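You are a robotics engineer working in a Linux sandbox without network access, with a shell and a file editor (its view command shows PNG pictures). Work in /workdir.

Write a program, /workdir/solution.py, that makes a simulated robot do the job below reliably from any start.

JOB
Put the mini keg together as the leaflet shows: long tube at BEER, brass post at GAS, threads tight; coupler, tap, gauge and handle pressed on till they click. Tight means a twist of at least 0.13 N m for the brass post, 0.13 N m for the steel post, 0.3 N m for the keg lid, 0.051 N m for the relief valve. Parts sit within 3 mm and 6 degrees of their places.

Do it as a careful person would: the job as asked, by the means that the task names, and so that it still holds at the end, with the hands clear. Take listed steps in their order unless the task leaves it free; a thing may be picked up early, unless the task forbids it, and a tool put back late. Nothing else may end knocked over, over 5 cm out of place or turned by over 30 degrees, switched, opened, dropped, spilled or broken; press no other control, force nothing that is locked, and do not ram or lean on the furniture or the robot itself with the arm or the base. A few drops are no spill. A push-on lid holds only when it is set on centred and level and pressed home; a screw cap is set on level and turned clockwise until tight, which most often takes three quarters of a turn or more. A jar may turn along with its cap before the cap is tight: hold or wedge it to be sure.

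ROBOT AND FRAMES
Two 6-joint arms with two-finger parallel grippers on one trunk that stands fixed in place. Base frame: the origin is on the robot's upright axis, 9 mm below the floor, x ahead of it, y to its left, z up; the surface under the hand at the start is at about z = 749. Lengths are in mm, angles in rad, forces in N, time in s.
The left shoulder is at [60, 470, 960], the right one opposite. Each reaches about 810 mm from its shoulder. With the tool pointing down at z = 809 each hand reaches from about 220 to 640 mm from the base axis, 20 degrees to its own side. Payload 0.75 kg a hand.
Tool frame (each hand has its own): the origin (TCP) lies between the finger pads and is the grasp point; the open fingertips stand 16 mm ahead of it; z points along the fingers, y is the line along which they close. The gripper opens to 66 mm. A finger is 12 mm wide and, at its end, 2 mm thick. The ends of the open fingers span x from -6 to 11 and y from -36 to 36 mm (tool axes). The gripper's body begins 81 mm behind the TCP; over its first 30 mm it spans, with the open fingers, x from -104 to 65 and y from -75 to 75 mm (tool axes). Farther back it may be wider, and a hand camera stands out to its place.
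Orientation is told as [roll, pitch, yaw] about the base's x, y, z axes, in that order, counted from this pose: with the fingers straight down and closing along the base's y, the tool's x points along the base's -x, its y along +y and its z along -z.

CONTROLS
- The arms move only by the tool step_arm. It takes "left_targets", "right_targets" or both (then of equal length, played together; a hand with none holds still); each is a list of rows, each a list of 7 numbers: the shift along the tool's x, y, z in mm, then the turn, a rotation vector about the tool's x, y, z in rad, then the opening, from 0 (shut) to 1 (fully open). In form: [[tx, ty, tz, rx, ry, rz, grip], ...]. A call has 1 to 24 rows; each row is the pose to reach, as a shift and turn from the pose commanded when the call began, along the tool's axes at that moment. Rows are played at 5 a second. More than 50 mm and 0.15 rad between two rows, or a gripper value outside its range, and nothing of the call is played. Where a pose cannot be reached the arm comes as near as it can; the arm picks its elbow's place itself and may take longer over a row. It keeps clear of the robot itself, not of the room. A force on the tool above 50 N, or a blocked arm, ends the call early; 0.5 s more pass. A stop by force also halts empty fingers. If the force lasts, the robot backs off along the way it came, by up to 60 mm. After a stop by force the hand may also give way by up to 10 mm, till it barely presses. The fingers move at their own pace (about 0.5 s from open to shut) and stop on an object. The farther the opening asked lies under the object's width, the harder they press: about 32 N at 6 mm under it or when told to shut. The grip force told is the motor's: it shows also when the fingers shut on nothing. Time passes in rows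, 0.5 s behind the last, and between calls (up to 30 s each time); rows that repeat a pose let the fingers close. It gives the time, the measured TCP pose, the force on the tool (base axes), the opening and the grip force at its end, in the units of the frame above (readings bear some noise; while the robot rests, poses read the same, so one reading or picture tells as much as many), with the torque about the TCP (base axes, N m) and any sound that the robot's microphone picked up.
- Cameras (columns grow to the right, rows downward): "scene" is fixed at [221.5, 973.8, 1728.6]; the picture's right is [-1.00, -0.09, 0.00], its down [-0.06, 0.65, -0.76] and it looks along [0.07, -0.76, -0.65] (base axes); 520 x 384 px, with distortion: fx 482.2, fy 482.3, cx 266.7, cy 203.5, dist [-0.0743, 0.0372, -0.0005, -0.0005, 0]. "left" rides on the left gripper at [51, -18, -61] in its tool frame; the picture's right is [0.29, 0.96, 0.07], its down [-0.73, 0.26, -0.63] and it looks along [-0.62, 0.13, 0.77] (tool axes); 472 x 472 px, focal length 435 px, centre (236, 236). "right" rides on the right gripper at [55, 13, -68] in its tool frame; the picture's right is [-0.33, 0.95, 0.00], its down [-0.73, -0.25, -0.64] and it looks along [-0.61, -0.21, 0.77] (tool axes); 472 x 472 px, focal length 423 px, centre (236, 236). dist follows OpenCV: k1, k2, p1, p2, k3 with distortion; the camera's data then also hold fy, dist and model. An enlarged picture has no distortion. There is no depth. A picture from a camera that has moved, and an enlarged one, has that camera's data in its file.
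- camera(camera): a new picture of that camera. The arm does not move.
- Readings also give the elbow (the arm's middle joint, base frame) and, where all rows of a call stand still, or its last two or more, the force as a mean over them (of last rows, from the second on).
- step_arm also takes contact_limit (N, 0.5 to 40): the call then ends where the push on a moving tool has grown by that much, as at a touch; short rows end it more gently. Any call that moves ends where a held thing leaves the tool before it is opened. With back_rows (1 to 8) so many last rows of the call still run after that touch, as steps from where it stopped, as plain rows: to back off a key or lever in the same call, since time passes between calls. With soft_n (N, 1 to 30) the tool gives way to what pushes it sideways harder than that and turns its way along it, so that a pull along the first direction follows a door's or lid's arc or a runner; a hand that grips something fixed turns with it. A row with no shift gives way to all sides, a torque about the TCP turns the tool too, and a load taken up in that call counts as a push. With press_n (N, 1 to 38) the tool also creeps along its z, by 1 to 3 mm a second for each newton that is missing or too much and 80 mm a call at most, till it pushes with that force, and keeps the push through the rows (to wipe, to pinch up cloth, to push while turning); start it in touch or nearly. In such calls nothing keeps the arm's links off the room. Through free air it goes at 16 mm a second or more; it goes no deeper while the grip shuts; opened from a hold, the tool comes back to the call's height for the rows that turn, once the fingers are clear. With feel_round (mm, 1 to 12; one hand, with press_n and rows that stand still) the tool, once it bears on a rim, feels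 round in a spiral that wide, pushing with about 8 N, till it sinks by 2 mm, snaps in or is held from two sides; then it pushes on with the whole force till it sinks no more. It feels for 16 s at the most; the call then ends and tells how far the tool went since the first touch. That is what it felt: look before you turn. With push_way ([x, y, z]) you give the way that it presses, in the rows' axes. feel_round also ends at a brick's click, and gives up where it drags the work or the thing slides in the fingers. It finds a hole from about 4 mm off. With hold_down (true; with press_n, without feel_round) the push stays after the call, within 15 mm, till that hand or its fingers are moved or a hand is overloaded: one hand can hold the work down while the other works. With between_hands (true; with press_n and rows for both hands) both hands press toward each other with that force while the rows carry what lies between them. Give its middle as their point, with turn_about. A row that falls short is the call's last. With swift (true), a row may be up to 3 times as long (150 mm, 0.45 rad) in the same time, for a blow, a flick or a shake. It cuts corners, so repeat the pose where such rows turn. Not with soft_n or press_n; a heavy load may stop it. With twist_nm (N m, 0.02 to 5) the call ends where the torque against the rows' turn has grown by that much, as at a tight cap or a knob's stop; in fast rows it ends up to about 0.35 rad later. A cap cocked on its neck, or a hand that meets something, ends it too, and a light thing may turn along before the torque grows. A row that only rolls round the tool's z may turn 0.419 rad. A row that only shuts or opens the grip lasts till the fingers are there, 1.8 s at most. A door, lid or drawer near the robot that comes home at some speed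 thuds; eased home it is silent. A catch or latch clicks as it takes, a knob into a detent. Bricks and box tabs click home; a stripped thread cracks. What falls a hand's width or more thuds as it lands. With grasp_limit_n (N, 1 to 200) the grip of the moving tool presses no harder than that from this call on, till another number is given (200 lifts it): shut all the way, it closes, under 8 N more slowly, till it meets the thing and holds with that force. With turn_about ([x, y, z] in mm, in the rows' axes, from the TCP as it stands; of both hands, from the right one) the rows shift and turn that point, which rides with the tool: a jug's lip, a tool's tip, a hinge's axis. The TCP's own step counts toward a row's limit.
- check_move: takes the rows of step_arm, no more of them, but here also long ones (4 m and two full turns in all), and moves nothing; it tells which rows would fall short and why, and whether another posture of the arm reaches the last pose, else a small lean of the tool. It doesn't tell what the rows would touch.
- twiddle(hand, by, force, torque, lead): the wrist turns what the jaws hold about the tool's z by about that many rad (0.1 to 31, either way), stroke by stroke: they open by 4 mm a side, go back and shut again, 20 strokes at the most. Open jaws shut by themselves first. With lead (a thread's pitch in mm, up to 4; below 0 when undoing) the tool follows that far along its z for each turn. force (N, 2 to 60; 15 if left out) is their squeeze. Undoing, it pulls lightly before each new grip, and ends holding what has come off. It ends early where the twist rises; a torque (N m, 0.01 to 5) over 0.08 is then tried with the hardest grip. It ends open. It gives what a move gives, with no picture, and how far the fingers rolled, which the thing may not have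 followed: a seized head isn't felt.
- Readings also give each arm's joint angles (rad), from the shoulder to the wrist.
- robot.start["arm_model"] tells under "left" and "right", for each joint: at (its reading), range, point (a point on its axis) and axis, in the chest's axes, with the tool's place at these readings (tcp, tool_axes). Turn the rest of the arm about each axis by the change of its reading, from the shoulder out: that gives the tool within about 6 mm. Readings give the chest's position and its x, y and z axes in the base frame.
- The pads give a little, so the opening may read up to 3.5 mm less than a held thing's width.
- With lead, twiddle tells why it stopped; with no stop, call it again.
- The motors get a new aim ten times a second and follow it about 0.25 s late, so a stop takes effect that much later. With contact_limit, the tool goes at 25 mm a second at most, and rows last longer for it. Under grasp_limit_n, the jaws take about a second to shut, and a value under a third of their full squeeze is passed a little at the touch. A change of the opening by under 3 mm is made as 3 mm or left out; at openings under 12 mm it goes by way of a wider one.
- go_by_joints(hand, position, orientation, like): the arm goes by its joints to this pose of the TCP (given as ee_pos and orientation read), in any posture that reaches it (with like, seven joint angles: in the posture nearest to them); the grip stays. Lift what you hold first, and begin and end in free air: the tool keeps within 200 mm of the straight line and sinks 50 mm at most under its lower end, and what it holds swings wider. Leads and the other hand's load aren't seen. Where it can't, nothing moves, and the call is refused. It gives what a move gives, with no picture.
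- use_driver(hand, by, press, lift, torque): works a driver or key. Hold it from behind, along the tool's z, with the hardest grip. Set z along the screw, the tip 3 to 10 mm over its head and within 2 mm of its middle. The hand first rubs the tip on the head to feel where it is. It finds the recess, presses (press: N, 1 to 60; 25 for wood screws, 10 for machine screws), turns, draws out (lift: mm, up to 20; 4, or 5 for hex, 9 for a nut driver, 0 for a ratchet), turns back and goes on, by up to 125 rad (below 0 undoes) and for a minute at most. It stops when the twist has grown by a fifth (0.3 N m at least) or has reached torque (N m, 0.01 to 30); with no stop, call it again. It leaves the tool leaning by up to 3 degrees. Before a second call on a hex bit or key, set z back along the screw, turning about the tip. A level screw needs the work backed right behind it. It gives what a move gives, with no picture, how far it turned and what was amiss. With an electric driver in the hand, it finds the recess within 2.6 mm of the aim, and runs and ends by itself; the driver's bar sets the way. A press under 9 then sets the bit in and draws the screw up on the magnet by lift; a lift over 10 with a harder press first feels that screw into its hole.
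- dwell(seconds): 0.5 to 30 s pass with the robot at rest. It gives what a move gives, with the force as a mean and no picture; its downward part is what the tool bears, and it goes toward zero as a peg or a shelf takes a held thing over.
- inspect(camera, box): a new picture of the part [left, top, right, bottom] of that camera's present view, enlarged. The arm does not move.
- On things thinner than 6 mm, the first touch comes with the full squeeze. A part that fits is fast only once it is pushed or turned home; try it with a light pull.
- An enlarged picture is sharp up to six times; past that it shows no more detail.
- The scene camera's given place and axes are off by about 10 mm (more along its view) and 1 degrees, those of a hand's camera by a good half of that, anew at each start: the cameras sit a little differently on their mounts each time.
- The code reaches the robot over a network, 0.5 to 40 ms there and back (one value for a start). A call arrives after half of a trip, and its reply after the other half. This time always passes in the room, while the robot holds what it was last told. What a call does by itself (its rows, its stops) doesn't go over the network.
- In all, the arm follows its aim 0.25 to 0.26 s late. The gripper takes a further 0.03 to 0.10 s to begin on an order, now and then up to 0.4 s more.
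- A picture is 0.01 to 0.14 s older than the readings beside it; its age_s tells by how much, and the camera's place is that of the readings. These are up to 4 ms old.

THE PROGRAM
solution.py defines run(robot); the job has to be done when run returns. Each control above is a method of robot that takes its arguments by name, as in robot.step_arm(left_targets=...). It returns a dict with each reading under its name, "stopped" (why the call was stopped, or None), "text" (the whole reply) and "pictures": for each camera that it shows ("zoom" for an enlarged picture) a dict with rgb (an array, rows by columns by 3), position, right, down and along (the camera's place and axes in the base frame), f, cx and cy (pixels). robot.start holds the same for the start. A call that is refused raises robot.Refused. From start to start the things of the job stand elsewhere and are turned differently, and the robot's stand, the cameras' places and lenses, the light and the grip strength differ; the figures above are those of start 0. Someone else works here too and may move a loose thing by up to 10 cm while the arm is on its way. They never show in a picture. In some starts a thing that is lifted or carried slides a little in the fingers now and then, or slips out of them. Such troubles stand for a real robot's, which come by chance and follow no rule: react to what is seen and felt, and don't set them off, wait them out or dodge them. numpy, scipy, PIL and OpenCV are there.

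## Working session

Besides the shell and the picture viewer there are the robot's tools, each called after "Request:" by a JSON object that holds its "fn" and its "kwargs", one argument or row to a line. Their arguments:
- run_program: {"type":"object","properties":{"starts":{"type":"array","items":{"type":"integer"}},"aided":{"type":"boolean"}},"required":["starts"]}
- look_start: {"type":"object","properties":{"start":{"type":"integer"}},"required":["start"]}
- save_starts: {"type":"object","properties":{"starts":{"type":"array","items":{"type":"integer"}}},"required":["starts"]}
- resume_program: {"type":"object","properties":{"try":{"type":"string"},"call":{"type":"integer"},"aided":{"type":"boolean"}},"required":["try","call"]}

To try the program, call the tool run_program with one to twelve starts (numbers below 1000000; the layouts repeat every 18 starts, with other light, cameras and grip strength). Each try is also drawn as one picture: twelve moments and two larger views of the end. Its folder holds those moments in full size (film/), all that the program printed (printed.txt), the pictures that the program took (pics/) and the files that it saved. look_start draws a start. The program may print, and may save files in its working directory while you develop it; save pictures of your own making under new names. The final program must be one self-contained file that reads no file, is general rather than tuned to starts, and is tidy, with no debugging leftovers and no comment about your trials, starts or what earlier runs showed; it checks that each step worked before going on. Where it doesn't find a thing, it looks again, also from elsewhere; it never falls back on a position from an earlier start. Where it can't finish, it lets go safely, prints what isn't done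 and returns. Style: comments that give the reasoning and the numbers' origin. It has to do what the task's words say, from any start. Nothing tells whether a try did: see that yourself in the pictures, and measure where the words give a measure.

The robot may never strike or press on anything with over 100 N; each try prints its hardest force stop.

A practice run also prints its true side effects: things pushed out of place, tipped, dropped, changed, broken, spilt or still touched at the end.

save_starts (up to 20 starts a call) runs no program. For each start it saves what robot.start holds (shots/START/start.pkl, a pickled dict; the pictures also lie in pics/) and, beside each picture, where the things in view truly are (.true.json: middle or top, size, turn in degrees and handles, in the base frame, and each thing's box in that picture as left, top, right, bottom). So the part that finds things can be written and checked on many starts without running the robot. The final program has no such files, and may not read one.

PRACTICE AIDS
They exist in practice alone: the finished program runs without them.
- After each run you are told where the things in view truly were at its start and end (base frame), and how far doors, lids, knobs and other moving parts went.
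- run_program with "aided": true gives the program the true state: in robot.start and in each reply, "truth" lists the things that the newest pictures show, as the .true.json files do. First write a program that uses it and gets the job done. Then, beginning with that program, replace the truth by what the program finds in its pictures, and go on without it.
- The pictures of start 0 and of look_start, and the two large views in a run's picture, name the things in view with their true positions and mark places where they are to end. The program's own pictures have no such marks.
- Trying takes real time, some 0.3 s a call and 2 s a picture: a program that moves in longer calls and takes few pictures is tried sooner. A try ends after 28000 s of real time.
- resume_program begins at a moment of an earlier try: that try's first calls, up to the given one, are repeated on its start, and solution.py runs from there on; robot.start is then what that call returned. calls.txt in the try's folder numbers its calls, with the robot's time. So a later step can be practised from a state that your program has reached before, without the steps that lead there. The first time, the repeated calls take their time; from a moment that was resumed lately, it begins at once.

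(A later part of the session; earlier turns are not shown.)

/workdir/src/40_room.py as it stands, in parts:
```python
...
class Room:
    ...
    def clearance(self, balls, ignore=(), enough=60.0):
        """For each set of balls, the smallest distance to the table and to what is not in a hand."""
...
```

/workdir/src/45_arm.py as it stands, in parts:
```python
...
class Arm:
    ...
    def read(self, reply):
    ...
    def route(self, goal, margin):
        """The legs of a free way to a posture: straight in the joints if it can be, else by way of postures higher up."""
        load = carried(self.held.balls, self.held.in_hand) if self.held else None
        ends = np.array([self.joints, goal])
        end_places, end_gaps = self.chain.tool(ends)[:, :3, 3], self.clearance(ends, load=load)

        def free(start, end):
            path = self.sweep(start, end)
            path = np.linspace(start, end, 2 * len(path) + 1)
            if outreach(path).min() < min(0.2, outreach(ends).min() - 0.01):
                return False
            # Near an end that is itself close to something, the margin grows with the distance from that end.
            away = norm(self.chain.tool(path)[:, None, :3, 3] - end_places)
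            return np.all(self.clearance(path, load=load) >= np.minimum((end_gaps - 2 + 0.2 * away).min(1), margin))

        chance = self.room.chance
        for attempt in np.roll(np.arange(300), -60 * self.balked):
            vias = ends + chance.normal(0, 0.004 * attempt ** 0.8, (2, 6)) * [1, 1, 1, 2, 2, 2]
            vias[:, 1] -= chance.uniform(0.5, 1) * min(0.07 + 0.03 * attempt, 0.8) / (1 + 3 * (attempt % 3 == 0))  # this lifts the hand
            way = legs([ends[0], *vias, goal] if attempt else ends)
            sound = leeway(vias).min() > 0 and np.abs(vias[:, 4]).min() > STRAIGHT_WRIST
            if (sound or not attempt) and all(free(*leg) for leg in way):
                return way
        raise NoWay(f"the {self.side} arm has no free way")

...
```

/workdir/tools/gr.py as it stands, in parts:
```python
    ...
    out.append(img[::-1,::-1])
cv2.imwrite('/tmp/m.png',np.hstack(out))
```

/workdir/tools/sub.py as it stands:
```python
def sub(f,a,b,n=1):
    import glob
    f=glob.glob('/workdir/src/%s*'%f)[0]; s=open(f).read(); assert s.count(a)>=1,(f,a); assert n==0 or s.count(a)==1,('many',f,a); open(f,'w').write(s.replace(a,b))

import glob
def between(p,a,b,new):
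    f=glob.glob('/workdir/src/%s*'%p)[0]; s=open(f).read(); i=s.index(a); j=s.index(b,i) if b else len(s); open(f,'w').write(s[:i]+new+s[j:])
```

```bash
cd /workdir; python3 - <<'E'
exec(open('tools/sub.py').read())
sub('45','''self.clearance(ends, load=load)

''','''self.clearance(ends, load=load)
        end_margins = np.minimum(end_gaps - 2, end_gaps / 2 + 4)

''')
sub('45','(end_gaps - 2 + 0.2 * away)','(end_margins + 0.2 * away)')
E
python3 /tmp/t.py | sed -n 4,11p; grep CHECKPOINT runs/052_start80/log.txt; cat tools/build.py; cat exp/harness.py
```

```text
35 ok 3 0.0
20 ok 3 0.1
35 ok 3 0.0
20 ok 3 0.0
35 ok 3 0.0
20 ok 3 0.0
35 ok 3 0.0
20 ok 3 0.0
#91 160 CHECKPOINT cal 91
#201 425 CHECKPOINT found 201
#257 506 CHECKPOINT keg 257
#318 590 CHECKPOINT p0 318
#371 654 CHECKPOINT p1 371
#437 725 CHECKPOINT p2 437
#492 781 CHECKPOINT p3 492
#!/usr/bin/env python3
"""build.py exp/eN.py [checkpoint file] -> dev solution.py"""
import sys,glob,base64
s='\n\n'.join(open(f).read() for f in sorted(glob.glob('/workdir/src/*.py')))+'\n\n'+open('/workdir/exp/harness.py').read()
for a in sys.argv[1:]:
    s+='\nRESUME=%r\n'%base64.b64encode(open(a,'rb').read()) if a.endswith('.pkl') else '\n'+open(a).read()
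compile(s,'solution.py','exec'); open('/workdir/solution.py','w').write(s)
# ===== DEV HARNESS =====
import pickle, io, time, base64, sys, zlib
np.set_printoptions(precision=3,suppress=True,linewidth=220)
_LOGF=None; SPY=None
def log(*a):
    global _LOGF
    if SPY is None: return
    if _LOGF is None: _LOGF=open('log.txt','w',buffering=1)
    print('#%d %.0f'%(SPY.n,SPY.clock),*[round(float(x),3) if isinstance(x,(float,np.floating)) else x for x in a],file=_LOGF)
class Spy:
    def __init__(s,robot,n=0):
        s.r=robot; s.start=robot.start; s.Refused=robot.Refused; s.n=n; s.calls=[]; s.truth={}; s.clock=robot.start.get('clock',0); s.note(robot.start); s.looks={}
    def note(s,r):
        k={}
        for t in r.get('truth') or []: k.setdefault(t['name'],[]).append(t)
        s.truth.update(k)
    def __getattr__(s,name):
        f=getattr(s.r,name)
        def call(**k):
            try: r=f(**k)
            except s.Refused: log('REFUSED',name,np.round(k.get('like',0),2)); raise
            s.n+=1; s.note(r); s.clock=r.get('clock',s.clock)
            s.calls.append((s.n,name,k,{a:(b if a!='pictures' else {c:{x:y for x,y in p.items() if x!='rgb'} for c,p in b.items()}) for a,b in r.items()}))
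            known=('stopped','text','clock','truth','pictures','taken')
            ex={a:b for a,b in r.items() if a not in known and not a.startswith(('left_','right_','chest')) and 'joints allow' not in a}
            if r['stopped'] or (ex and name not in('inspect','check_move','camera')): log('  >>',name,r['stopped'],ex)
            return r
        return call
class _P(pickle.Pickler):
    def persistent_id(s,o):
        if isinstance(o,Spy): return 'SPY'
        if isinstance(o,type) and globals().get(o.__name__) is o and o.__module__==Spy.__module__: return o.__name__
        if isinstance(o,np.ndarray) and o.size>100000 and o.dtype==np.uint8: return 'BIG'
class _U(pickle.Unpickler):
    def persistent_load(s,i): return np.zeros((472,472,3),np.uint8) if i=='BIG' else globals()[i]
def dumps(o):
    b=io.BytesIO(); _P(b,4).dump(o); return zlib.compress(b.getvalue())
def loads(b): return _U(io.BytesIO(zlib.decompress(b))).load()
def checkpoint(name,state):
    SPY.dwell(seconds=0.5)
    open('ck_%s.pkl'%name.replace(' ','_'),'wb').write(dumps((SPY.n,state,SPY.truth))); log('CHECKPOINT',name,SPY.n)
_look=Arm.look
def _spy_look(s,*a,**k):
    p=_look(s,*a,**k); p.number=SPY.n
    SPY.looks[SPY.n]=dict(side=s.side,camera=p.camera,f=p.f,centre=p.centre,tool=s.tool,joints=s.joints,width=s.width,scale=s.room.scale,table=s.room.table,things=[(t.name,t.T,t.in_hand is not None) for t in s.room.things])
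    return p
Arm.look=_spy_look
RESUME=None; BANK=None
def run(robot):
    global SPY
    SPY=Spy(robot); state=None; t0=time.process_time(); w0=time.time()
    if RESUME:
        SPY.n,state,tr=loads(base64.b64decode(RESUME)); SPY.truth={**tr,**SPY.truth}
    elif BANK:
        key='%.0f_%.0f'%tuple(robot.start['left_ee_pos'][:2])
        _,state,tr=loads(open('/workdir/bank/%s_%s.pkl'%(key,BANK),'rb').read()); SPY.truth={**tr,**SPY.truth}
        for arm in state.arms:
            arm.read(robot.start); arm.way=np.zeros(6); arm.command=arm.joints-arm.lag(arm.joints,arm.way); arm.opening=arm.width
        state.parts[:2]=sorted(state.parts[:2],key=lambda p:p.name)
        for i,old in enumerate(state.parts):
            new=Part(SEATS[i],state.scale); new.T=old.T; old.__dict__=new.__dict__
    try: main(SPY,state)
    finally:
        pickle.dump((SPY.calls,SPY.looks),open('calls.pkl','wb')); print('calls',SPY.n,'clock',SPY.clock,'cpu %.0f'%(time.process_time()-t0),'wall %.0f'%(time.time()-w0))
```

```bash
cd /workdir; printf 'TRIES=8\nPart.fast=False\nSTOP=8\n' > /tmp/o.py; python3 tools/build.py exp/job.py /tmp/o.py runs/052_start80/ck_p3.pkl
```

```text
(no output)
```

Request:
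{"fn": "resume_program", "kwargs": {
  "try": "052_start80",
  "call": 492,
  "aided": true
}}

```text
start 80: the program ran to its end; ended at 1714 s after 736 calls; force stops 0; side effects: none; picture: runs/053_start80/film.png
truly, at the start (base frame, mm): mini keg middle [425.0, -139.0, 815.0], turned 12.0 degrees; short gas tube middle [660.0, 63.0, 756.0], turned -74.0 degrees; poppet middle [480.0, 141.0, 770.0], turned -61.0 degrees; long dip tube middle [562.0, 210.0, 810.0], turned -108.0 degrees; poppet middle [439.0, 107.0, 770.0], turned -113.0 degrees; lid seal middle [411.0, -343.0, 753.0], turned -105.0 degrees; brass post middle [297.0, -19.0, 744.0], turned 100.0 degrees; gas coupler middle [489.0, -357.0, 746.0], turned -112.0 degrees; steel post middle [389.0, 76.0, 744.0], turned -150.0 degrees; beer tap middle [464.0, -497.0, 743.0], turned -24.0 degrees; keg lid middle [410.0, 275.0, 745.0], turned -97.0 degrees; relief valve middle [292.0, 93.0, 743.0], turned 34.0 degrees; pressure gauge middle [246.0, -586.0, 742.0], turned 53.0 degrees; tap handle middle [407.0, -559.0, 743.0], turned -43.0 degrees; tube rack middle [499.0, 157.0, 748.0], turned -140.0 degrees; drying board middle [393.0, -408.0, 743.0], turned -105.0 degrees
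truly, at the end (base frame, mm): mini keg middle [270.0, -125.0, 815.0], turned -37.0 degrees; short gas tube middle [219.0, -87.0, 870.0], turned -93.0 degrees; poppet middle [321.0, -164.0, 900.0], turned -125.0 degrees; poppet middle [219.0, -87.0, 900.0], turned -165.0 degrees; lid seal middle [271.0, -125.0, 881.0], turned 9.0 degrees; brass post middle [219.0, -87.0, 898.0], turned -127.0 degrees; gas coupler middle [489.0, -357.0, 746.0], turned -112.0 degrees; steel post middle [321.0, -164.0, 898.0], turned 173.0 degrees; keg lid middle [270.0, -125.0, 896.0], turned -74.0 degrees; relief valve middle [270.0, -125.0, 914.0], turned -170.0 degrees; pressure gauge middle [246.0, -586.0, 742.0], turned 53.0 degrees; tap handle middle [407.0, -559.0, 743.0], turned -43.0 degrees; tube rack middle [498.0, 157.0, 748.0], turned -140.0 degrees; drying board middle [393.0, -408.0, 743.0], turned -105.0 degrees
calls 1228 clock 1713.9 cpu 53 wall 1445
```

```bash
cd /workdir; tools/TT 053; tools/L 053 80 0 2000 | grep "stroke\|tighten\|TRUTH keg\|on seat" | awk '/tighten/{printf "%s(%s,%s) ",$3,$(NF-2),$(NF-1); next}{print ""; print}' | grep -v '^$' | cut -c1-900; python3 tools/tightplot.py 053
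```

```text
== 80: 
#512 on seat poppet 0.58 85.89 0.83 [0.60 7.10 0.01 -0.26]
#526 on seat poppet 0.53 69.86 0.76 [0.60 7.04 0.02 -0.26]
#550 on seat brass post 0.67 319.24 0.88 [0.08 6.27 0.00 -0.51]
#560 stroke brass post False 0 2.89 0.06 [-0.89 -1.14 -2.88]
#572 stroke brass post False 0 2.89 0.04 [-2.23 -1.60 -3.19]
#584 stroke brass post True 0 2.66 -0.07 [-0.84 -0.99 -3.12]
1(9.5],0.11) 2(6.8],0.1) 3(8.6],0.11) 4(7.5],0.14) 5(7.3],0.17) 6(8.1],0.13) 7(8.1],0.14) 8(8.4],0.14) 9(7.6],0.15) 10(8.7],0.13) 11(8.6],0.11) 12(8.2],0.15) 13(7.8],0.16) 14(10.4],0.24) 15(9.2],0.20) 16(12.2],0.28) 17(9.8],0.22) 18(15.5],0.25) 19(8.1],0.22) 20(11.8],0.26) 21(8.7],0.20) 22(9.4],0.21) 23(11.4],0.28) 24(9.1],0.26) 25(9.1],0.20) 26(12.4],0.28) 27(12.6],0.26) 28(7.6],0.22) 29(7.9],0.20) 30(8.4],0.17) 31(12.],0.16) 32(9.],0.12) 33(7.6],0.16) 34(8.8],0.16) 35(7.2],0.12) 36(7.8],0.11) 37(7.5],0.09) 38(8.1],0.10) 39(8.],0.09) 40(8.],0.08) 41(8.],0.05) 42(8.1],0.04) 43(8.],0.01) 44(8.2],0.02) 45(8.8],-0.00) 46(9.9],-0.11) 47(10.1],-0.12) 48(9.],-0.08) 49(9.4],-0.07) 50(9.6],0.01) 51(9.9],0.14) 52(8.3],0.15) 53(9.5],0.16) 54(8.9],0.20) 55(9.1],0.21) 56(8.3],0.24) 57(8.7],0.27) 58(8.8],0.19) 59(9.3],0.23) 60(9.7],0.24) 61(9.3],0.22) 62(10.4],0.27) 63(10.3],0.21) 64(10.],0.27) 65(10
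#670 stroke brass post True 1 -1.87 0.27 [-4.72 -0.93 -1.57]
1(10.1],0.24) 2(9.4],0.20) 3(10.1],0.19) 4(13.8],0.26) 5(14.6],0.26) 6(16.5],0.33) 7(17.6],0.31) 
#688 stroke brass post True 3 -2.77 0.31 [-3.13 -2.03 -0.39]
#697 on seat brass post 0.70 319.20 0.83 [0.01 2.71 0.00 -0.54]
#698 TRUTH keg [([279.0, -117.0, 815.0], -11.0, 0, [733.0, 896.0])]
#721 on seat poppet 0.61 87.92 0.79 [0.17 7.23 0.01 -0.52]
#727 on seat poppet 0.60 70.81 0.76 [0.09 7.25 0.01 -0.52]
#748 on seat steel post 0.69 322.44 0.92 [0.04 6.32 0.00 -1.55]
#761 stroke steel post False 0 2.89 0.01 [-0.77 -1.04 -1.75]
#773 stroke steel post False 0 2.89 0.02 [-0.73 -1.93 -3.05]
#785 stroke steel post True 0 2.28 -0.07 [-0.64 -1.75 -1.67]
1(9.2],0.18) 2(7.5],0.15) 3(14.8],0.15) 4(14.5],0.21) 5(16.1],0.17) 6(14.5],0.12) 7(15.],0.16) 8(14.],0.20) 9(14.7],0.15) 10(15.4],0.22) 11(11.9],0.34) 12(9.5],0.33) 
#808 stroke steel post True 2 -2.70 0.33 [-3.23 -2.52 -0.46]
#817 on seat steel post 0.68 314.57 0.98 [0.09 2.79 0.00 -1.56]
#818 TRUTH keg [([276.0, -117.0, 815.0], -13.0, 0, [733.0, 896.0])]
#870 on seat seal 0.62 275.46 0.88 [4.38 9.05 0.40 -1.98]
#895 on seat seal 0.58 162.64 0.84 [1.07 -0.59 0.01 -0.]
#896 TRUTH keg [([276.0, -117.0, 815.0], -13.0, 0, [733.0, 896.0])]
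#972 on seat lid 0.57 472.99 0.99 [0.23 11.05 0.01 2.09]
#987 stroke lid False 0 2.89 0.10 [-0.71 -1.17 -2.92]
#999 stroke lid False 0 2.89 0.05 [-0.07 -1. -3.07]
#1011 stroke lid False 0 2.88 0.08 [-0.48 -2.72 -3.51]
#1023 stroke lid True 0 -0.49 -0.16 [0.16 -1.15 -1.49]
1(7.6],0.18) 2(7.3],0.23) 3(10.4],0.26) 4(10.3],0.26) 5(11.6],0.30) 6(13.9],0.36) 7(13.9],0.31) 8(13.7],0.39) 9(13.7],0.34) 10(13.3],0.41) 11(13.9],0.36) 12(15.4],0.42) 13(14.2],0.43) 14(14.8],0.41) 15(16.4],0.37) 16(14.7],0.39) 17(15.3],0.40) 18(14.7],0.39) 19(14.9],0.38) 20(15.1],0.43) 21(16.4],0.40) 22(15.],0.42) 23(16.4],0.45) 
#1057 stroke lid True 1 -2.41 0.45 [-2.77 -2.62 -0.81]
1(7.3],0.18) 2(9.2],0.30) 3(12.2],0.34) 4(12.5],0.37) 5(15.6],0.35) 6(15.4],0.39) 7(21.2],0.42) 8(20.3],0.43) 9(19.7],0.46) 10(19.9],0.47) 11(27.],0.46) 12(28.3],0.51) 13(27.4],0.53) 14(28.4],0.52) 15(26.2],0.52) 16(26.8],0.56) 17(27.],0.52) 18(27.3],0.6) 
#1086 stroke lid True 2 -2.52 0.6 [-1.47 -3.35 -0.64]
#1095 on seat lid 0.60 450.75 0.99 [0.41 4.95 0.00 2.09]
#1096 TRUTH keg [([272.0, -122.0, 815.0], -36.0, 0, [733.0, 896.0])]
#1142 on seat valve 0.69 168.44 0.88 [0.22 26.36 0.01 -1.30]
#1154 stroke valve False 0 2.89 0.00 [0.66 -1.49 -1.08]
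#1166 stroke valve False 0 2.89 0.03 [0.29 -2.03 -1.41]
#1178 stroke valve False 0 2.89 -0.01 [0.38 -1.90 -1.58]
#1194 stroke valve True 0 2.80 -0.07 [0.18 -0.62 -2.24]
1(8.3],0.13) 2(7.3],0.13) 3(7.1],0.10) 4(5.5],0.10) 5(5.9],0.06) 6(5.9],0.07) 7(5.1],0.08) 8(6.7],0.12) 9(5.7],0.06) 10(11.7],0.16) 11(9.8],0.22) 12(11.7],0.29) 
#1217 stroke valve True 2 -2.74 0.29 [-1.47 -4.44 -0.78]
#1226 on seat valve 0.70 153.56 0.89 [0.03 22.15 0.01 -1.30]
#1227 TRUTH keg [([270.0, -125.0, 815.0], -37.0, 0, [733.0, 896.0])]
```

```bash
cd /workdir; cat tools/final.py; python3 tools/final.py; wc -l solution.py; grep -n "log(\|TRIES\|dev\b\|__import__\|open(" solution.py | head; python3 -m pyflakes solution.py 2>&1 | head; head -30 solution.py; cp solution.py old/final_v1.py
```

```text
#!/usr/bin/env python3
"""src/*.py without the dev lines -> solution.py (or the file given)"""
import glob,re,sys
s='\n\n'.join(open(f).read() for f in sorted(glob.glob('/workdir/src/*.py')))
s=re.sub(r' *if fit\.score > 0\.15:\n +log\(.*\n','',s)
s=re.sub(r'(?m)^ +(log\(.*|fit\.parts = .*|before = arm\.tool|.*# dev)\n','',s)
assert not re.search(r'\blog\(',s.replace('np.log(',''))
compile(s,'solution.py','exec'); open(sys.argv[1] if sys.argv[1:] else '/workdir/solution.py','w').write(s)
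2692 solution.py
424:        self.logs = np.log(cv2.GaussianBlur(self.rgb.astype(np.float32), (0, 0), 1.2) + 8)
2587:TRIES = 8  # for each step
2617:    for attempt in range(TRIES):
python3.13: No module named pyflakes
"""Assemble the mini keg."""
import collections
import contextlib
import functools
import itertools

import cv2
import numpy as np
from scipy import ndimage
from scipy.optimize import least_squares, linear_sum_assignment
from scipy.spatial.distance import cdist
from scipy.spatial.transform import Rotation


# ---------------------------------------------------------------------------
# Rigid-body helpers. A pose is a 4x4 matrix; lengths are mm, angles rad.
# ---------------------------------------------------------------------------
EX, EY, EZ = np.eye(3)
DOWN = np.diag([-1.0, 1.0, -1.0])  # the tool's axes at orientation [0, 0, 0]


def norm(v):
    return np.linalg.norm(v, axis=-1)


def unit(v):
    v = np.asarray(v, float)
    return v / np.maximum(norm(v), 1e-12)[..., None]
```

Request:
{"fn": "run_program", "kwargs": {
  "starts": [83,84,85,86,87,88,89,90,91,92,93,94]
}}

```text
start 83: the program ran to its end; ended at 2202 s after 1648 calls; force stops 0; side effects: none; picture: runs/054_start83/film.png
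truly, at the start (base frame, mm): mini keg middle [480.0, -27.0, 813.0], turned -145.0 degrees; short gas tube middle [420.0, 235.0, 754.0], turned -51.0 degrees; poppet middle [648.0, 229.0, 767.0], turned -158.0 degrees; long dip tube middle [674.0, 333.0, 808.0], turned -27.0 degrees; poppet middle [635.0, 176.0, 767.0], turned 71.0 degrees; lid seal middle [569.0, -192.0, 751.0], turned -93.0 degrees; brass post middle [424.0, 183.0, 742.0], turned 9.0 degrees; gas coupler middle [433.0, -196.0, 743.0], turned -6.0 degrees; steel post middle [530.0, 343.0, 747.0], turned 139.0 degrees; beer tap middle [330.0, -250.0, 741.0], turned -29.0 degrees; keg lid middle [545.0, 205.0, 743.0], turned -72.0 degrees; relief valve middle [520.0, 453.0, 740.0], turned 55.0 degrees; pressure gauge middle [484.0, -280.0, 740.0], turned -101.0 degrees; tap handle middle [379.0, -335.0, 741.0], turned -144.0 degrees; drying board middle [565.0, -260.0, 741.0], turned -93.0 degrees; mini keg leaflet middle [721.0, -311.0, 865.0], turned -94.0 degrees
truly, at the end (base frame, mm): mini keg middle [377.0, -32.0, 813.0], turned -86.0 degrees; short gas tube middle [373.0, 32.0, 868.0], turned 153.0 degrees; poppet middle [382.0, -97.0, 898.0], turned 161.0 degrees; long dip tube middle [382.0, -96.0, 818.0], turned -8.0 degrees; poppet middle [373.0, 32.0, 898.0], turned 59.0 degrees; brass post middle [373.0, 32.0, 896.0], turned -167.0 degrees; gas coupler middle [367.0, 32.0, 921.0], turned -87.0 degrees; steel post middle [381.0, -96.0, 896.0], turned -60.0 degrees; beer tap middle [365.0, -97.0, 921.0], turned -86.0 degrees; keg lid middle [377.0, -32.0, 894.0], turned -40.0 degrees; relief valve middle [377.0, -32.0, 913.0], turned 40.0 degrees; pressure gauge middle [373.0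, 32.0, 965.0], turned -87.0 degrees; tap handle middle [381.0, -96.0, 970.0], turned -92.0 degrees
The keg is put together.

start 84: the program ran to its end; ended at 2915 s after 1735 calls; force stops 0; side effects: none; picture: runs/054_start84/film.png
truly, at the start (base frame, mm): mini keg middle [384.0, -101.0, 819.0], turned 55.0 degrees; short gas tube middle [558.0, 210.0, 759.0], turned -65.0 degrees; poppet middle [461.0, 186.0, 773.0], turned 15.0 degrees; long dip tube middle [443.0, 293.0, 814.0], turned -152.0 degrees; poppet middle [470.0, 132.0, 773.0], turned -146.0 degrees; lid seal middle [501.0, -263.0, 756.0], turned -89.0 degrees; brass post middle [440.0, 415.0, 747.0], turned -178.0 degrees; gas coupler middle [614.0, 5.0, 749.0], turned 2.0 degrees; steel post middle [303.0, 91.0, 747.0], turned -178.0 degrees; beer tap middle [418.0, -464.0, 746.0], turned -28.0 degrees; keg lid middle [316.0, 194.0, 749.0], turned -114.0 degrees; relief valve middle [357.0, 100.0, 746.0], turned 27.0 degrees; pressure gauge middle [577.0, -267.0, 745.0], turned 41.0 degrees; tap handle middle [434.0, -365.0, 746.0], turned -168.0 degrees; tube rack middle [457.0, 210.0, 751.0], turned -80.0 degrees; drying board middle [502.0, -332.0, 746.0], turned -89.0 degrees
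truly, at the end (base frame, mm): mini keg middle [286.0, -91.0, 819.0], turned 23.0 degrees; short gas tube middle [227.0, -116.0, 875.0], turned -2.0 degrees; poppet middle [349.0, 181.0, 742.0], turned -5.0 degrees; long dip tube middle [346.0, -65.0, 824.0], turned -179.0 degrees; poppet middle [227.0, -117.0, 906.0], turned 174.0 degrees; lid seal middle [501.0, -263.0, 756.0], turned -89.0 degrees; brass post middle [226.0, -116.0, 904.0], turned -73.0 degrees; gas coupler middle [614.0, 5.0, 749.0], turned 2.0 degrees; steel post middle [280.0, 99.0, 747.0], turned 0.0 degrees; beer tap middle [418.0, -464.0, 746.0], turned -28.0 degrees; keg lid middle [316.0, 194.0, 749.0], turned -114.0 degrees; relief valve middle [357.0, 100.0, 746.0], turned 27.0 degrees; pressure gauge middle [577.0, -267.0, 745.0], turned 41.0 degrees; tap handle middle [434.0, -365.0, 746.0], turned -168.0 degrees; drying board middle [502.0, -332.0, 746.0], turned -89.0 degrees; tube rack middle [456.0, 211.0, 751.0], turned -80.0 degrees
Gave up: the poppet is not found. Not done: poppet, steel post, seal, lid, valve, coupler, tap, gauge, handle.

start 85: the program ran to its end; ended at 1976 s after 1429 calls; force stops 0; side effects: none; picture: runs/054_start85/film.png
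truly, at the start (base frame, mm): mini keg middle [500.0, -13.0, 820.0], turned -86.0 degrees; short gas tube middle [559.0, 367.0, 761.0], turned -42.0 degrees; poppet middle [546.0, 193.0, 775.0], turned -139.0 degrees; long dip tube middle [537.0, 299.0, 815.0], turned 98.0 degrees; poppet middle [550.0, 141.0, 775.0], turned -53.0 degrees; lid seal middle [508.0, -264.0, 759.0], turned -86.0 degrees; brass post middle [470.0, 130.0, 749.0], turned -62.0 degrees; gas coupler middle [405.0, -178.0, 751.0], turned -76.0 degrees; steel post middle [444.0, 244.0, 749.0], turned -141.0 degrees; beer tap middle [322.0, -318.0, 749.0], turned 78.0 degrees; keg lid middle [366.0, 159.0, 751.0], turned -62.0 degrees; relief valve middle [318.0, -1.0, 748.0], turned -163.0 degrees; pressure gauge middle [566.0, -160.0, 748.0], turned -54.0 degrees; tap handle middle [605.0, -290.0, 749.0], turned 12.0 degrees; tube rack middle [544.0, 217.0, 753.0], turned -85.0 degrees; drying board middle [512.0, -331.0, 748.0], turned -86.0 degrees
truly, at the end (base frame, mm): mini keg middle [337.0, -29.0, 820.0], turned -94.0 degrees; poppet middle [332.0, -92.0, 904.0], turned -137.0 degrees; long dip tube middle [333.0, -92.0, 824.0], turned 167.0 degrees; poppet middle [341.0, 33.0, 904.0], turned -118.0 degrees; lid seal middle [337.0, -28.0, 885.0], turned 60.0 degrees; brass post middle [341.0, 34.0, 902.0], turned 139.0 degrees; gas coupler middle [334.0, 35.0, 926.0], turned -94.0 degrees; steel post middle [333.0, -92.0, 902.0], turned -131.0 degrees; beer tap middle [317.0, -91.0, 926.0], turned -93.0 degrees; keg lid middle [337.0, -29.0, 900.0], turned 70.0 degrees; relief valve middle [337.0, -29.0, 918.0], turned -62.0 degrees; pressure gauge middle [341.0, 34.0, 970.0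], turned -94.0 degrees; tap handle middle [333.0, -92.0, 975.0], turned -50.0 degrees; drying board middle [512.0, -331.0, 749.0], turned -86.0 degrees
The keg is put together.

start 86: the program ran to its end; ended at 1421 s after 847 calls; force stops 0; side effects: none; picture: runs/054_start86/film.png
truly, at the start (base frame, mm): mini keg middle [474.0, -4.0, 823.0], turned 145.0 degrees; short gas tube middle [696.0, 150.0, 757.0], turned 121.0 degrees; poppet middle [529.0, 264.0, 772.0], turned -90.0 degrees; long dip tube middle [548.0, 382.0, 817.0], turned 147.0 degrees; poppet middle [519.0, 206.0, 772.0], turned -149.0 degrees; lid seal middle [607.0, -226.0, 754.0], turned -92.0 degrees; brass post middle [301.0, 129.0, 744.0], turned 137.0 degrees; gas coupler middle [474.0, -229.0, 746.0], turned 128.0 degrees; steel post middle [341.0, 239.0, 744.0], turned 140.0 degrees; beer tap middle [394.0, -278.0, 743.0], turned 172.0 degrees; keg lid middle [373.0, 435.0, 745.0], turned 124.0 degrees; relief valve middle [415.0, 152.0, 742.0], turned 162.0 degrees; pressure gauge middle [381.0, -363.0, 742.0], turned -86.0 degrees; tap handle middle [627.0, -116.0, 743.0], turned 113.0 degrees; tube rack middle [533.0, 291.0, 748.0], turned -100.0 degrees
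truly, at the end (base frame, mm): mini keg middle [366.0, -42.0, 823.0], turned 115.0 degrees; short gas tube middle [396.0, -106.0, 884.0], turned 123.0 degrees; poppet middle [395.0, -106.0, 917.0], turned -34.0 degrees; long dip tube middle [336.0, 24.0, 828.0], turned 99.0 degrees; poppet middle [367.0, 2.0, 900.0], turned -76.0 degrees; lid seal middle [607.0, -226.0, 754.0], turned -92.0 degrees; brass post middle [396.0, -106.0, 915.0], turned 162.0 degrees; gas coupler middle [474.0, -229.0, 746.0], turned 128.0 degrees; steel post middle [483.0, 523.0, 744.0], turned 180.0 degrees; beer tap middle [394.0, -278.0, 743.0], turned 172.0 degrees; keg lid middle [373.0, 435.0, 745.0], turned 124.0 degrees; relief valve middle [415.0, 152.0, 742.0], turned 162.0 degrees; pressure gauge middle [381.0, -363.0, 742.0], turned -86.0 degrees; tap handle middle [627.0, -116.0, 743.0], turned 113.0 degrees; tube rack middle [532.0, 291.0, 748.0], turned -99.0 degrees
Gave up: no grasp brings the poppet to its place. Not done: poppet, steel post, seal, lid, valve, coupler, tap, gauge, handle.

start 87: the program ran to its end; ended at 2192 s after 1483 calls; force stops 0; side effects: none; picture: runs/054_start87/film.png
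truly, at the start (base frame, mm): mini keg middle [473.0, 62.0, 821.0], turned -8.0 degrees; short gas tube middle [631.0, 314.0, 759.0], turned -110.0 degrees; poppet middle [513.0, 311.0, 773.0], turned 12.0 degrees; long dip tube middle [513.0, 424.0, 816.0], turned -59.0 degrees; poppet middle [513.0, 254.0, 773.0], turned -123.0 degrees; lid seal middle [408.0, -233.0, 756.0], turned -71.0 degrees; brass post middle [437.0, 374.0, 746.0], turned -4.0 degrees; gas coupler middle [323.0, 53.0, 748.0], turned 179.0 degrees; steel post middle [320.0, 127.0, 746.0], turned -78.0 degrees; beer tap middle [306.0, -80.0, 745.0], turned 151.0 degrees; keg lid middle [283.0, 402.0, 747.0], turned -110.0 degrees; relief valve middle [263.0, 313.0, 744.0], turned -70.0 degrees; pressure gauge middle [449.0, -339.0, 754.0], turned 74.0 degrees; tap handle middle [533.0, -100.0, 745.0], turned -127.0 degrees; tube rack middle [513.0, 337.0, 750.0], turned -90.0 degrees; drying board middle [431.0, -302.0, 745.0], turned -71.0 degrees
truly, at the end (base frame, mm): mini keg middle [300.0, 104.0, 821.0], turned -24.0 degrees; short gas tube middle [238.0, 132.0, 879.0], turned 180.0 degrees; poppet middle [238.0, 132.0, 911.0], turned -28.0 degrees; poppet middle [363.0, 76.0, 911.0], turned -117.0 degrees; brass post middle [238.0, 131.0, 909.0], turned 35.0 degrees; gas coupler middle [235.0, 125.0, 935.0], turned -25.0 degrees; beer tap middle [355.0, 60.0, 935.0], turned -25.0 degrees; keg lid middle [300.0, 104.0, 907.0], turned 63.0 degrees; relief valve middle [300.0, 104.0, 926.0], turned -168.0 degrees; pressure gauge middle [239.0, 131.0, 983.0], turned -159.0 degrees; tap handle middle [533.0, -100.0, 745.0], turned -127.0 degrees; drying board middle [431.0, -302.0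, 745.0], turned -71.0 degrees; tube rack middle [512.0, 337.0, 750.0], turned -90.0 degrees
Gave up: the keg is no longer where it was. Not done: gauge, handle.

start 88: the program ran to its end; ended at 2528 s after 1820 calls; force stops 0; side effects: none; picture: runs/054_start88/film.png
truly, at the start (base frame, mm): mini keg middle [439.0, -92.0, 820.0], turned 65.0 degrees; short gas tube middle [624.0, 132.0, 762.0], turned 104.0 degrees; poppet middle [485.0, 219.0, 776.0], turned -142.0 degrees; long dip tube middle [481.0, 325.0, 816.0], turned -169.0 degrees; poppet middle [488.0, 166.0, 776.0], turned -42.0 degrees; lid seal middle [450.0, -287.0, 759.0], turned -95.0 degrees; brass post middle [347.0, 156.0, 750.0], turned 33.0 degrees; gas coupler middle [327.0, -268.0, 752.0], turned -104.0 degrees; steel post middle [453.0, 100.0, 750.0], turned -164.0 degrees; beer tap middle [557.0, -360.0, 749.0], turned -38.0 degrees; keg lid middle [258.0, 311.0, 751.0], turned -162.0 degrees; relief valve middle [297.0, 40.0, 748.0], turned -52.0 degrees; pressure gauge middle [249.0, -250.0, 748.0], turned 82.0 degrees; tap handle middle [406.0, -518.0, 749.0], turned -41.0 degrees; tube rack middle [484.0, 243.0, 754.0], turned -87.0 degrees; drying board middle [443.0, -354.0, 749.0], turned -95.0 degrees
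truly, at the end (base frame, mm): mini keg middle [293.0, -15.0, 820.0], turned 61.0 degrees; short gas tube middle [263.0, -70.0, 875.0], turned 152.0 degrees; poppet middle [323.0, 40.0, 905.0], turned 42.0 degrees; long dip tube middle [324.0, 41.0, 825.0], turned 147.0 degrees; poppet middle [264.0, -70.0, 905.0], turned -59.0 degrees; brass post middle [263.0, -71.0, 903.0], turned 26.0 degrees; gas coupler middle [269.0, -74.0, 928.0], turned 62.0 degrees; steel post middle [324.0, 41.0, 903.0], turned -49.0 degrees; beer tap middle [338.0, 33.0, 928.0], turned 59.0 degrees; keg lid middle [293.0, -15.0, 901.0], turned -110.0 degrees; relief valve middle [293.0, -15.0, 919.0], turned 50.0 degrees; pressure gauge middle [263.0, -71.0, 972.0], turned 62.0 degrees; tap handle middle [324.0, 41.0, 976.0], turned -36.0 degrees; drying board middle [443.0, -354.0, 749.0], turned -95.0 degrees; tube rack middle [483.0, 245.0, 754.0], turned -88.0 degrees
The keg is put together.

start 89: the program ran to its end; ended at 2521 s after 1705 calls; force stops 0; side effects: none; picture: runs/054_start89/film.png
truly, at the start (base frame, mm): mini keg middle [486.0, -59.0, 816.0], turned -70.0 degrees; short gas tube middle [453.0, 255.0, 757.0], turned 21.0 degrees; poppet middle [378.0, 196.0, 770.0], turned 7.0 degrees; long dip tube middle [336.0, 295.0, 811.0], turned 180.0 degrees; poppet middle [399.0, 147.0, 770.0], turned 92.0 degrees; lid seal middle [587.0, -281.0, 754.0], turned -37.0 degrees; brass post middle [409.0, 42.0, 745.0], turned -149.0 degrees; gas coupler middle [605.0, -159.0, 746.0], turned -21.0 degrees; steel post middle [358.0, 88.0, 745.0], turned -123.0 degrees; beer tap middle [389.0, -203.0, 744.0], turned 132.0 degrees; keg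 lid middle [204.0, 123.0, 746.0], turned 102.0 degrees; relief valve middle [602.0, 85.0, 743.0], turned -101.0 degrees; pressure gauge middle [475.0, -359.0, 743.0], turned -161.0 degrees; tap handle middle [494.0, -315.0, 744.0], turned -135.0 degrees; tube rack middle [368.0, 218.0, 748.0], turned -67.0 degrees
truly, at the end (base frame, mm): mini keg middle [297.0, -35.0, 816.0], turned -73.0 degrees; short gas tube middle [279.0, 27.0, 871.0], turned -22.0 degrees; poppet middle [315.0, -97.0, 901.0], turned 10.0 degrees; poppet middle [278.0, 27.0, 901.0], turned 79.0 degrees; brass post middle [279.0, 27.0, 900.0], turned -34.0 degrees; gas coupler middle [272.0, 25.0, 925.0], turned -73.0 degrees; steel post middle [316.0, -97.0, 900.0], turned 146.0 degrees; beer tap middle [300.0, -101.0, 925.0], turned -74.0 degrees; keg lid middle [297.0, -35.0, 898.0], turned -128.0 degrees; relief valve middle [297.0, -35.0, 916.0], turned 152.0 degrees; pressure gauge middle [279.0, 27.0, 969.0], turned -72.0 degrees; tap handle middle [316.0, -97.0, 974.0], turned -79.0 degrees; tube rack middle [367.0, 219.0, 748.0], turned -67.0 degrees
The keg is put together.

start 90: the program ran to its end; ended at 2078 s after 1476 calls; force stops 0; side effects: none; picture: runs/054_start90/film.png
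truly, at the start (base frame, mm): mini keg middle [440.0, -117.0, 830.0], turned -115.0 degrees; short gas tube middle [617.0, 46.0, 772.0], turned -85.0 degrees; poppet middle [507.0, 101.0, 785.0], turned 74.0 degrees; long dip tube middle [471.0, 200.0, 825.0], turned -150.0 degrees; poppet middle [525.0, 52.0, 785.0], turned 25.0 degrees; lid seal middle [447.0, -370.0, 769.0], turned -98.0 degrees; brass post middle [279.0, 132.0, 760.0], turned -163.0 degrees; gas coupler middle [519.0, -444.0, 761.0], turned 103.0 degrees; steel post middle [264.0, 30.0, 760.0], turned 171.0 degrees; beer tap middle [270.0, -130.0, 759.0], turned 132.0 degrees; keg lid middle [285.0, 212.0, 761.0], turned 82.0 degrees; relief valve middle [449.0, 285.0, 758.0], turned -124.0 degrees; pressure gauge middle [558.0, -329.0, 758.0], turned 26.0 degrees; tap handle middle [382.0, -339.0, 759.0], turned 155.0 degrees; drying board middle [438.0, -436.0, 759.0], turned -98.0 degrees; tube rack middle [499.0, 123.0, 764.0], turned -70.0 degrees
truly, at the end (base frame, mm): mini keg middle [294.0, -134.0, 830.0], turned -160.0 degrees; short gas tube middle [353.0, -113.0, 884.0], turned -41.0 degrees; poppet middle [235.0, -155.0, 913.0], turned -56.0 degrees; long dip tube middle [235.0, -155.0, 834.0], turned -86.0 degrees; poppet middle [353.0, -113.0, 913.0], turned 4.0 degrees; lid seal middle [293.0, -134.0, 895.0], turned -91.0 degrees; brass post middle [353.0, -112.0, 911.0], turned -174.0 degrees; gas coupler middle [351.0, -106.0, 936.0], turned -159.0 degrees; steel post middle [235.0, -155.0, 911.0], turned -98.0 degrees; beer tap middle [229.0, -140.0, 936.0], turned -159.0 degrees; keg lid middle [294.0, -134.0, 910.0], turned 179.0 degrees; relief valve middle [294.0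, -134.0, 927.0], turned 9.0 degrees; pressure gauge middle [353.0, -112.0, 979.0], turned -163.0 degrees; tap handle middle [235.0, -155.0, 984.0], turned -47.0 degrees; drying board middle [438.0, -436.0, 759.0], turned -98.0 degrees
The keg is put together.

start 91: the program ran to its end; ended at 2041 s after 1388 calls; force stops 0; side effects: none; picture: runs/054_start91/film.png
truly, at the start (base frame, mm): mini keg middle [402.0, -98.0, 826.0], turned -84.0 degrees; short gas tube middle [643.0, 76.0, 764.0], turned 89.0 degrees; poppet middle [585.0, 1.0, 778.0], turned -24.0 degrees; long dip tube middle [574.0, 113.0, 821.0], turned 50.0 degrees; poppet middle [591.0, -55.0, 778.0], turned 49.0 degrees; lid seal middle [477.0, -346.0, 761.0], turned -91.0 degrees; brass post middle [378.0, 120.0, 751.0], turned 166.0 degrees; gas coupler middle [391.0, -595.0, 753.0], turned -70.0 degrees; steel post middle [285.0, 48.0, 751.0], turned -103.0 degrees; beer tap middle [265.0, -337.0, 750.0], turned 39.0 degrees; keg lid middle [420.0, 279.0, 753.0], turned 59.0 degrees; relief valve middle [406.0, 55.0, 750.0], turned 114.0 degrees; pressure gauge middle [549.0, -478.0, 749.0], turned -138.0 degrees; tap handle middle [266.0, -436.0, 750.0], turned 125.0 degrees; drying board middle [476.0, -418.0, 750.0], turned -91.0 degrees
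truly, at the end (base frame, mm): mini keg middle [316.0, -125.0, 826.0], turned -156.0 degrees; gas coupler middle [375.0, -91.0, 941.0], turned -157.0 degrees; steel post middle [253.0, -152.0, 914.0], turned -45.0 degrees; beer tap middle [247.0, -136.0, 941.0], turned -157.0 degrees; keg lid middle [316.0, -125.0, 912.0], turned -144.0 degrees; relief valve middle [316.0, -125.0, 931.0], turned 177.0 degrees; pressure gauge middle [378.0, -98.0, 987.0], turned -157.0 degrees; tap handle middle [253.0, -152.0, 992.0], turned -74.0 degrees; drying board middle [476.0, -418.0, 750.0], turned -91.0 degrees
The keg is put together.

start 92: the program ran to its end; ended at 1998 s after 1429 calls; force stops 0; side effects: none; picture: runs/054_start92/film.png
truly, at the start (base frame, mm): mini keg middle [411.0, -19.0, 812.0], turned -140.0 degrees; short gas tube middle [456.0, 328.0, 758.0], turned -140.0 degrees; poppet middle [445.0, 277.0, 768.0], turned 98.0 degrees; poppet middle [434.0, 225.0, 768.0], turned 94.0 degrees; lid seal middle [506.0, -168.0, 751.0], turned -94.0 degrees; brass post middle [352.0, 130.0, 742.0], turned -147.0 degrees; gas coupler middle [253.0, -197.0, 744.0], turned 154.0 degrees; steel post middle [297.0, 156.0, 742.0], turned -178.0 degrees; beer tap middle [296.0, -330.0, 742.0], turned -24.0 degrees; relief valve middle [521.0, -306.0, 750.0], turned -67.0 degrees; pressure gauge middle [270.0, 281.0, 740.0], turned -55.0 degrees; tap handle middle [486.0, -412.0, 742.0], turned -98.0 degrees; drying board middle [501.0, -235.0, 741.0], turned -94.0 degrees; tube rack middle [450.0, 300.0, 746.0], turned -102.0 degrees
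truly, at the end (base frame, mm): mini keg middle [291.0, -25.0, 812.0], turned -110.0 degrees; short gas tube middle [313.0, 33.0, 866.0], turned 111.0 degrees; poppet middle [269.0, -85.0, 896.0], turned 17.0 degrees; poppet middle [314.0, 33.0, 896.0], turned 74.0 degrees; lid seal middle [291.0, -25.0, 878.0], turned -74.0 degrees; brass post middle [313.0, 34.0, 894.0], turned 169.0 degrees; gas coupler middle [307.0, 36.0, 919.0], turned -111.0 degrees; steel post middle [269.0, -84.0, 894.0], turned -100.0 degrees; beer tap middle [254.0, -78.0, 919.0], turned -112.0 degrees; keg lid middle [291.0, -25.0, 892.0], turned 118.0 degrees; relief valve middle [291.0, -25.0, 910.0], turned -13.0 degrees; pressure gauge middle [313.0, 34.0, 962.0], turned -109.0 degrees; tap handle middle [269.0, -84.0, 967.0], turned -52.0 degrees; tube rack middle [450.0, 300.0, 746.0], turned -102.0 degrees; drying board middle [501.0, -235.0, 741.0], turned -94.0 degrees
The keg is put together.

start 93: the program ran to its end; ended at 2317 s after 1550 calls; force stops 0; side effects: none; picture: runs/054_start93/film.png
truly, at the start (base frame, mm): mini keg middle [530.0, 7.0, 839.0], turned 52.0 degrees; short gas tube middle [607.0, 233.0, 774.0], turned -171.0 degrees; poppet middle [523.0, 223.0, 789.0], turned -32.0 degrees; long dip tube middle [530.0, 341.0, 833.0], turned 154.0 degrees; poppet middle [520.0, 164.0, 789.0], turned -31.0 degrees; lid seal middle [497.0, -219.0, 771.0], turned -77.0 degrees; brass post middle [322.0, 40.0, 760.0], turned -82.0 degrees; gas coupler middle [645.0, -374.0, 762.0], turned -92.0 degrees; steel post middle [344.0, 253.0, 760.0], turned -81.0 degrees; beer tap middle [320.0, -139.0, 760.0], turned -31.0 degrees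; keg lid middle [539.0, 455.0, 762.0], turned 109.0 degrees; relief valve middle [394.0, 242.0, 759.0], turned -60.0 degrees; pressure gauge middle [384.0, -234.0, 758.0], turned -19.0 degrees; tap handle middle [458.0, -363.0, 760.0], turned -116.0 degrees; drying board middle [514.0, -292.0, 759.0], turned -77.0 degrees; tube rack middle [525.0, 250.0, 765.0], turned -93.0 degrees
truly, at the end (base frame, mm): mini keg middle [345.0, 10.0, 839.0], turned 66.0 degrees; short gas tube middle [315.0, -54.0, 899.0], turned -60.0 degrees; poppet middle [374.0, 74.0, 932.0], turned -42.0 degrees; long dip tube middle [374.0, 74.0, 844.0], turned 116.0 degrees; poppet middle [315.0, -54.0, 932.0], turned -56.0 degrees; lid seal middle [346.0, 11.0, 912.0], turned -60.0 degrees; brass post middle [316.0, -54.0, 930.0], turned 5.0 degrees; gas coupler middle [323.0, -57.0, 958.0], turned 66.0 degrees; steel post middle [374.0, 75.0, 930.0], turned 96.0 degrees; beer tap middle [391.0, 67.0, 958.0], turned 65.0 degrees; keg lid middle [345.0, 10.0, 928.0], turned 93.0 degrees; relief valve middle [345.0, 10.0, 948.0], turned -161.0 degrees; pressure gauge middle [316.0, -54.0, 1006.0], turned 67.0 degrees; tap handle middle [374.0, 75.0, 1011.0], turned 152.0 degrees; drying board middle [514.0, -292.0, 759.0], turned -77.0 degrees; tube rack middle [523.0, 250.0, 765.0], turned -94.0 degrees
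The keg is put together.

start 94: the program ran to its end; ended at 1994 s after 1532 calls; force stops 0; side effects: none; picture: runs/054_start94/film.png
truly, at the start (base frame, mm): mini keg middle [507.0, 41.0, 814.0], turned -4.0 degrees; short gas tube middle [546.0, 306.0, 754.0], turned -67.0 degrees; poppet middle [493.0, 278.0, 768.0], turned -135.0 degrees; long dip tube middle [463.0, 382.0, 809.0], turned -6.0 degrees; poppet middle [508.0, 226.0, 768.0], turned 69.0 degrees; lid seal middle [486.0, -159.0, 751.0], turned -88.0 degrees; brass post middle [400.0, 331.0, 742.0], turned 146.0 degrees; gas coupler middle [459.0, -402.0, 744.0], turned -2.0 degrees; steel post middle [326.0, 141.0, 742.0], turned -68.0 degrees; beer tap middle [581.0, -227.0, 741.0], turned 82.0 degrees; keg lid middle [289.0, 404.0, 744.0], turned 165.0 degrees; relief valve middle [437.0, 480.0, 741.0], turned 175.0 degrees; pressure gauge middle [565.0, -409.0, 740.0], turned -141.0 degrees; tap handle middle [417.0, -265.0, 741.0], turned -58.0 degrees; tube rack middle [486.0, 302.0, 746.0], turned -74.0 degrees; drying board middle [489.0, -228.0, 741.0], turned -88.0 degrees
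truly, at the end (base frame, mm): mini keg middle [292.0, -70.0, 814.0], turned -11.0 degrees; short gas tube middle [228.0, -58.0, 869.0], turned -132.0 degrees; poppet middle [228.0, -58.0, 900.0], turned -131.0 degrees; long dip tube middle [355.0, -83.0, 819.0], turned -28.0 degrees; poppet middle [355.0, -83.0, 900.0], turned 67.0 degrees; lid seal middle [292.0, -70.0, 881.0], turned -103.0 degrees; brass post middle [228.0, -58.0, 898.0], turned -73.0 degrees; gas coupler middle [227.0, -65.0, 923.0], turned -10.0 degrees; steel post middle [356.0, -83.0, 898.0], turned -163.0 degrees; beer tap middle [352.0, -99.0, 923.0], turned -12.0 degrees; keg lid middle [292.0, -70.0, 896.0], turned 125.0 degrees; relief valve middle [292.0, -70.0, 914.0], turned 3.0 degrees; pressure gauge middle [228.0, -58.0, 968.0], turned -12.0 degrees; tap handle middle [356.0, -83.0, 972.0], turned -93.0 degrees; tube rack middle [484.0, 303.0, 746.0], turned -75.0 degrees; drying board middle [489.0, -228.0, 741.0], turned -88.0 degrees
The keg is put together.
```

```bash
cd /workdir; ls runs/054_start84 runs/054_start84/pics | head -24; ls runs/054_start84/pics | wc -l; cat runs/054_start84/pics/$(ls runs/054_start84/pics | grep json | sed -n 50p); sed -n 1,6p runs/054_start84/calls.txt; grep -v "s step_arm$\|s inspect$\|s go_by_joints$" runs/054_start8[467]/calls.txt | cut -c1-200
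```

```text
runs/054_start84:
calls.txt
film
film.png
pics
printed.txt
solution.py

runs/054_start84/pics:
000_left.json
000_left.png
000_right.json
000_right.png
000_scene.json
000_scene.png
001_left.json
001_left.png
002_right.json
002_right.png
005_zoom.json
005_zoom.png
006_zoom.json
006_zoom.png
009_zoom.json
1388
{"position": [285.1, 156.3, 1007.8], "right": [0.9503, 0.2272, 0.2129], "down": [-0.1092, -0.397, 0.9113], "along": [0.2916, -0.8892, -0.3525], "f": 529.5, "cx": 311.2, "cy": 234.7, "age_s": 0.035}1 0.0 s camera
2 0.1 s camera
3 2.7 s step_arm
4 4.0 s step_arm
5 4.0 s inspect
6 4.0 s inspect
runs/054_start84/calls.txt:1 0.0 s camera
runs/054_start84/calls.txt:2 0.1 s camera
runs/054_start86/calls.txt:1 0.0 s camera
runs/054_start86/calls.txt:2 0.1 s camera
runs/054_start87/calls.txt:1 0.0 s camera
runs/054_start87/calls.txt:2 0.1 s camera
```

```bash
cd /workdir; cat > tools/raw.py <<'E'
#!/usr/bin/env python3
"""raw.py RUNDIR cols size a-b[:step]... -> /tmp/m.png (pictures by call number, for runs without logs)"""
import sys,glob,os,cv2,numpy as np
d,cols,size=sys.argv[1],int(sys.argv[2]),int(sys.argv[3])
F={int(os.path.basename(f).split('_')[0]):f for f in glob.glob('/workdir/runs/%s/pics/*_zoom.png'%d)}
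ns=[]
for a in sys.argv[4:]:
    a,_,st=a.partition(':'); r=list(map(int,a.split('-'))); ns+=[n for n in sorted(F) if r[0]<=n<=r[-1]][::int(st or 1)]
ims=[]
for n in ns:
    im=cv2.resize(cv2.imread(F[n])[::-1,::-1],(size,size),interpolation=cv2.INTER_AREA); cv2.putText(im,str(n),(2,12),0,.45,(0,255,255)); ims.append(im)
while len(ims)%cols: ims.append(ims[0]*0)
cv2.imwrite('/tmp/m.png',np.vstack([np.hstack(ims[i:i+cols]) for i in range(0,len(ims),cols)])); print(len(ns))
E
python3 tools/raw.py 054_start86 9 190 420-760:2
```

```text
48
```

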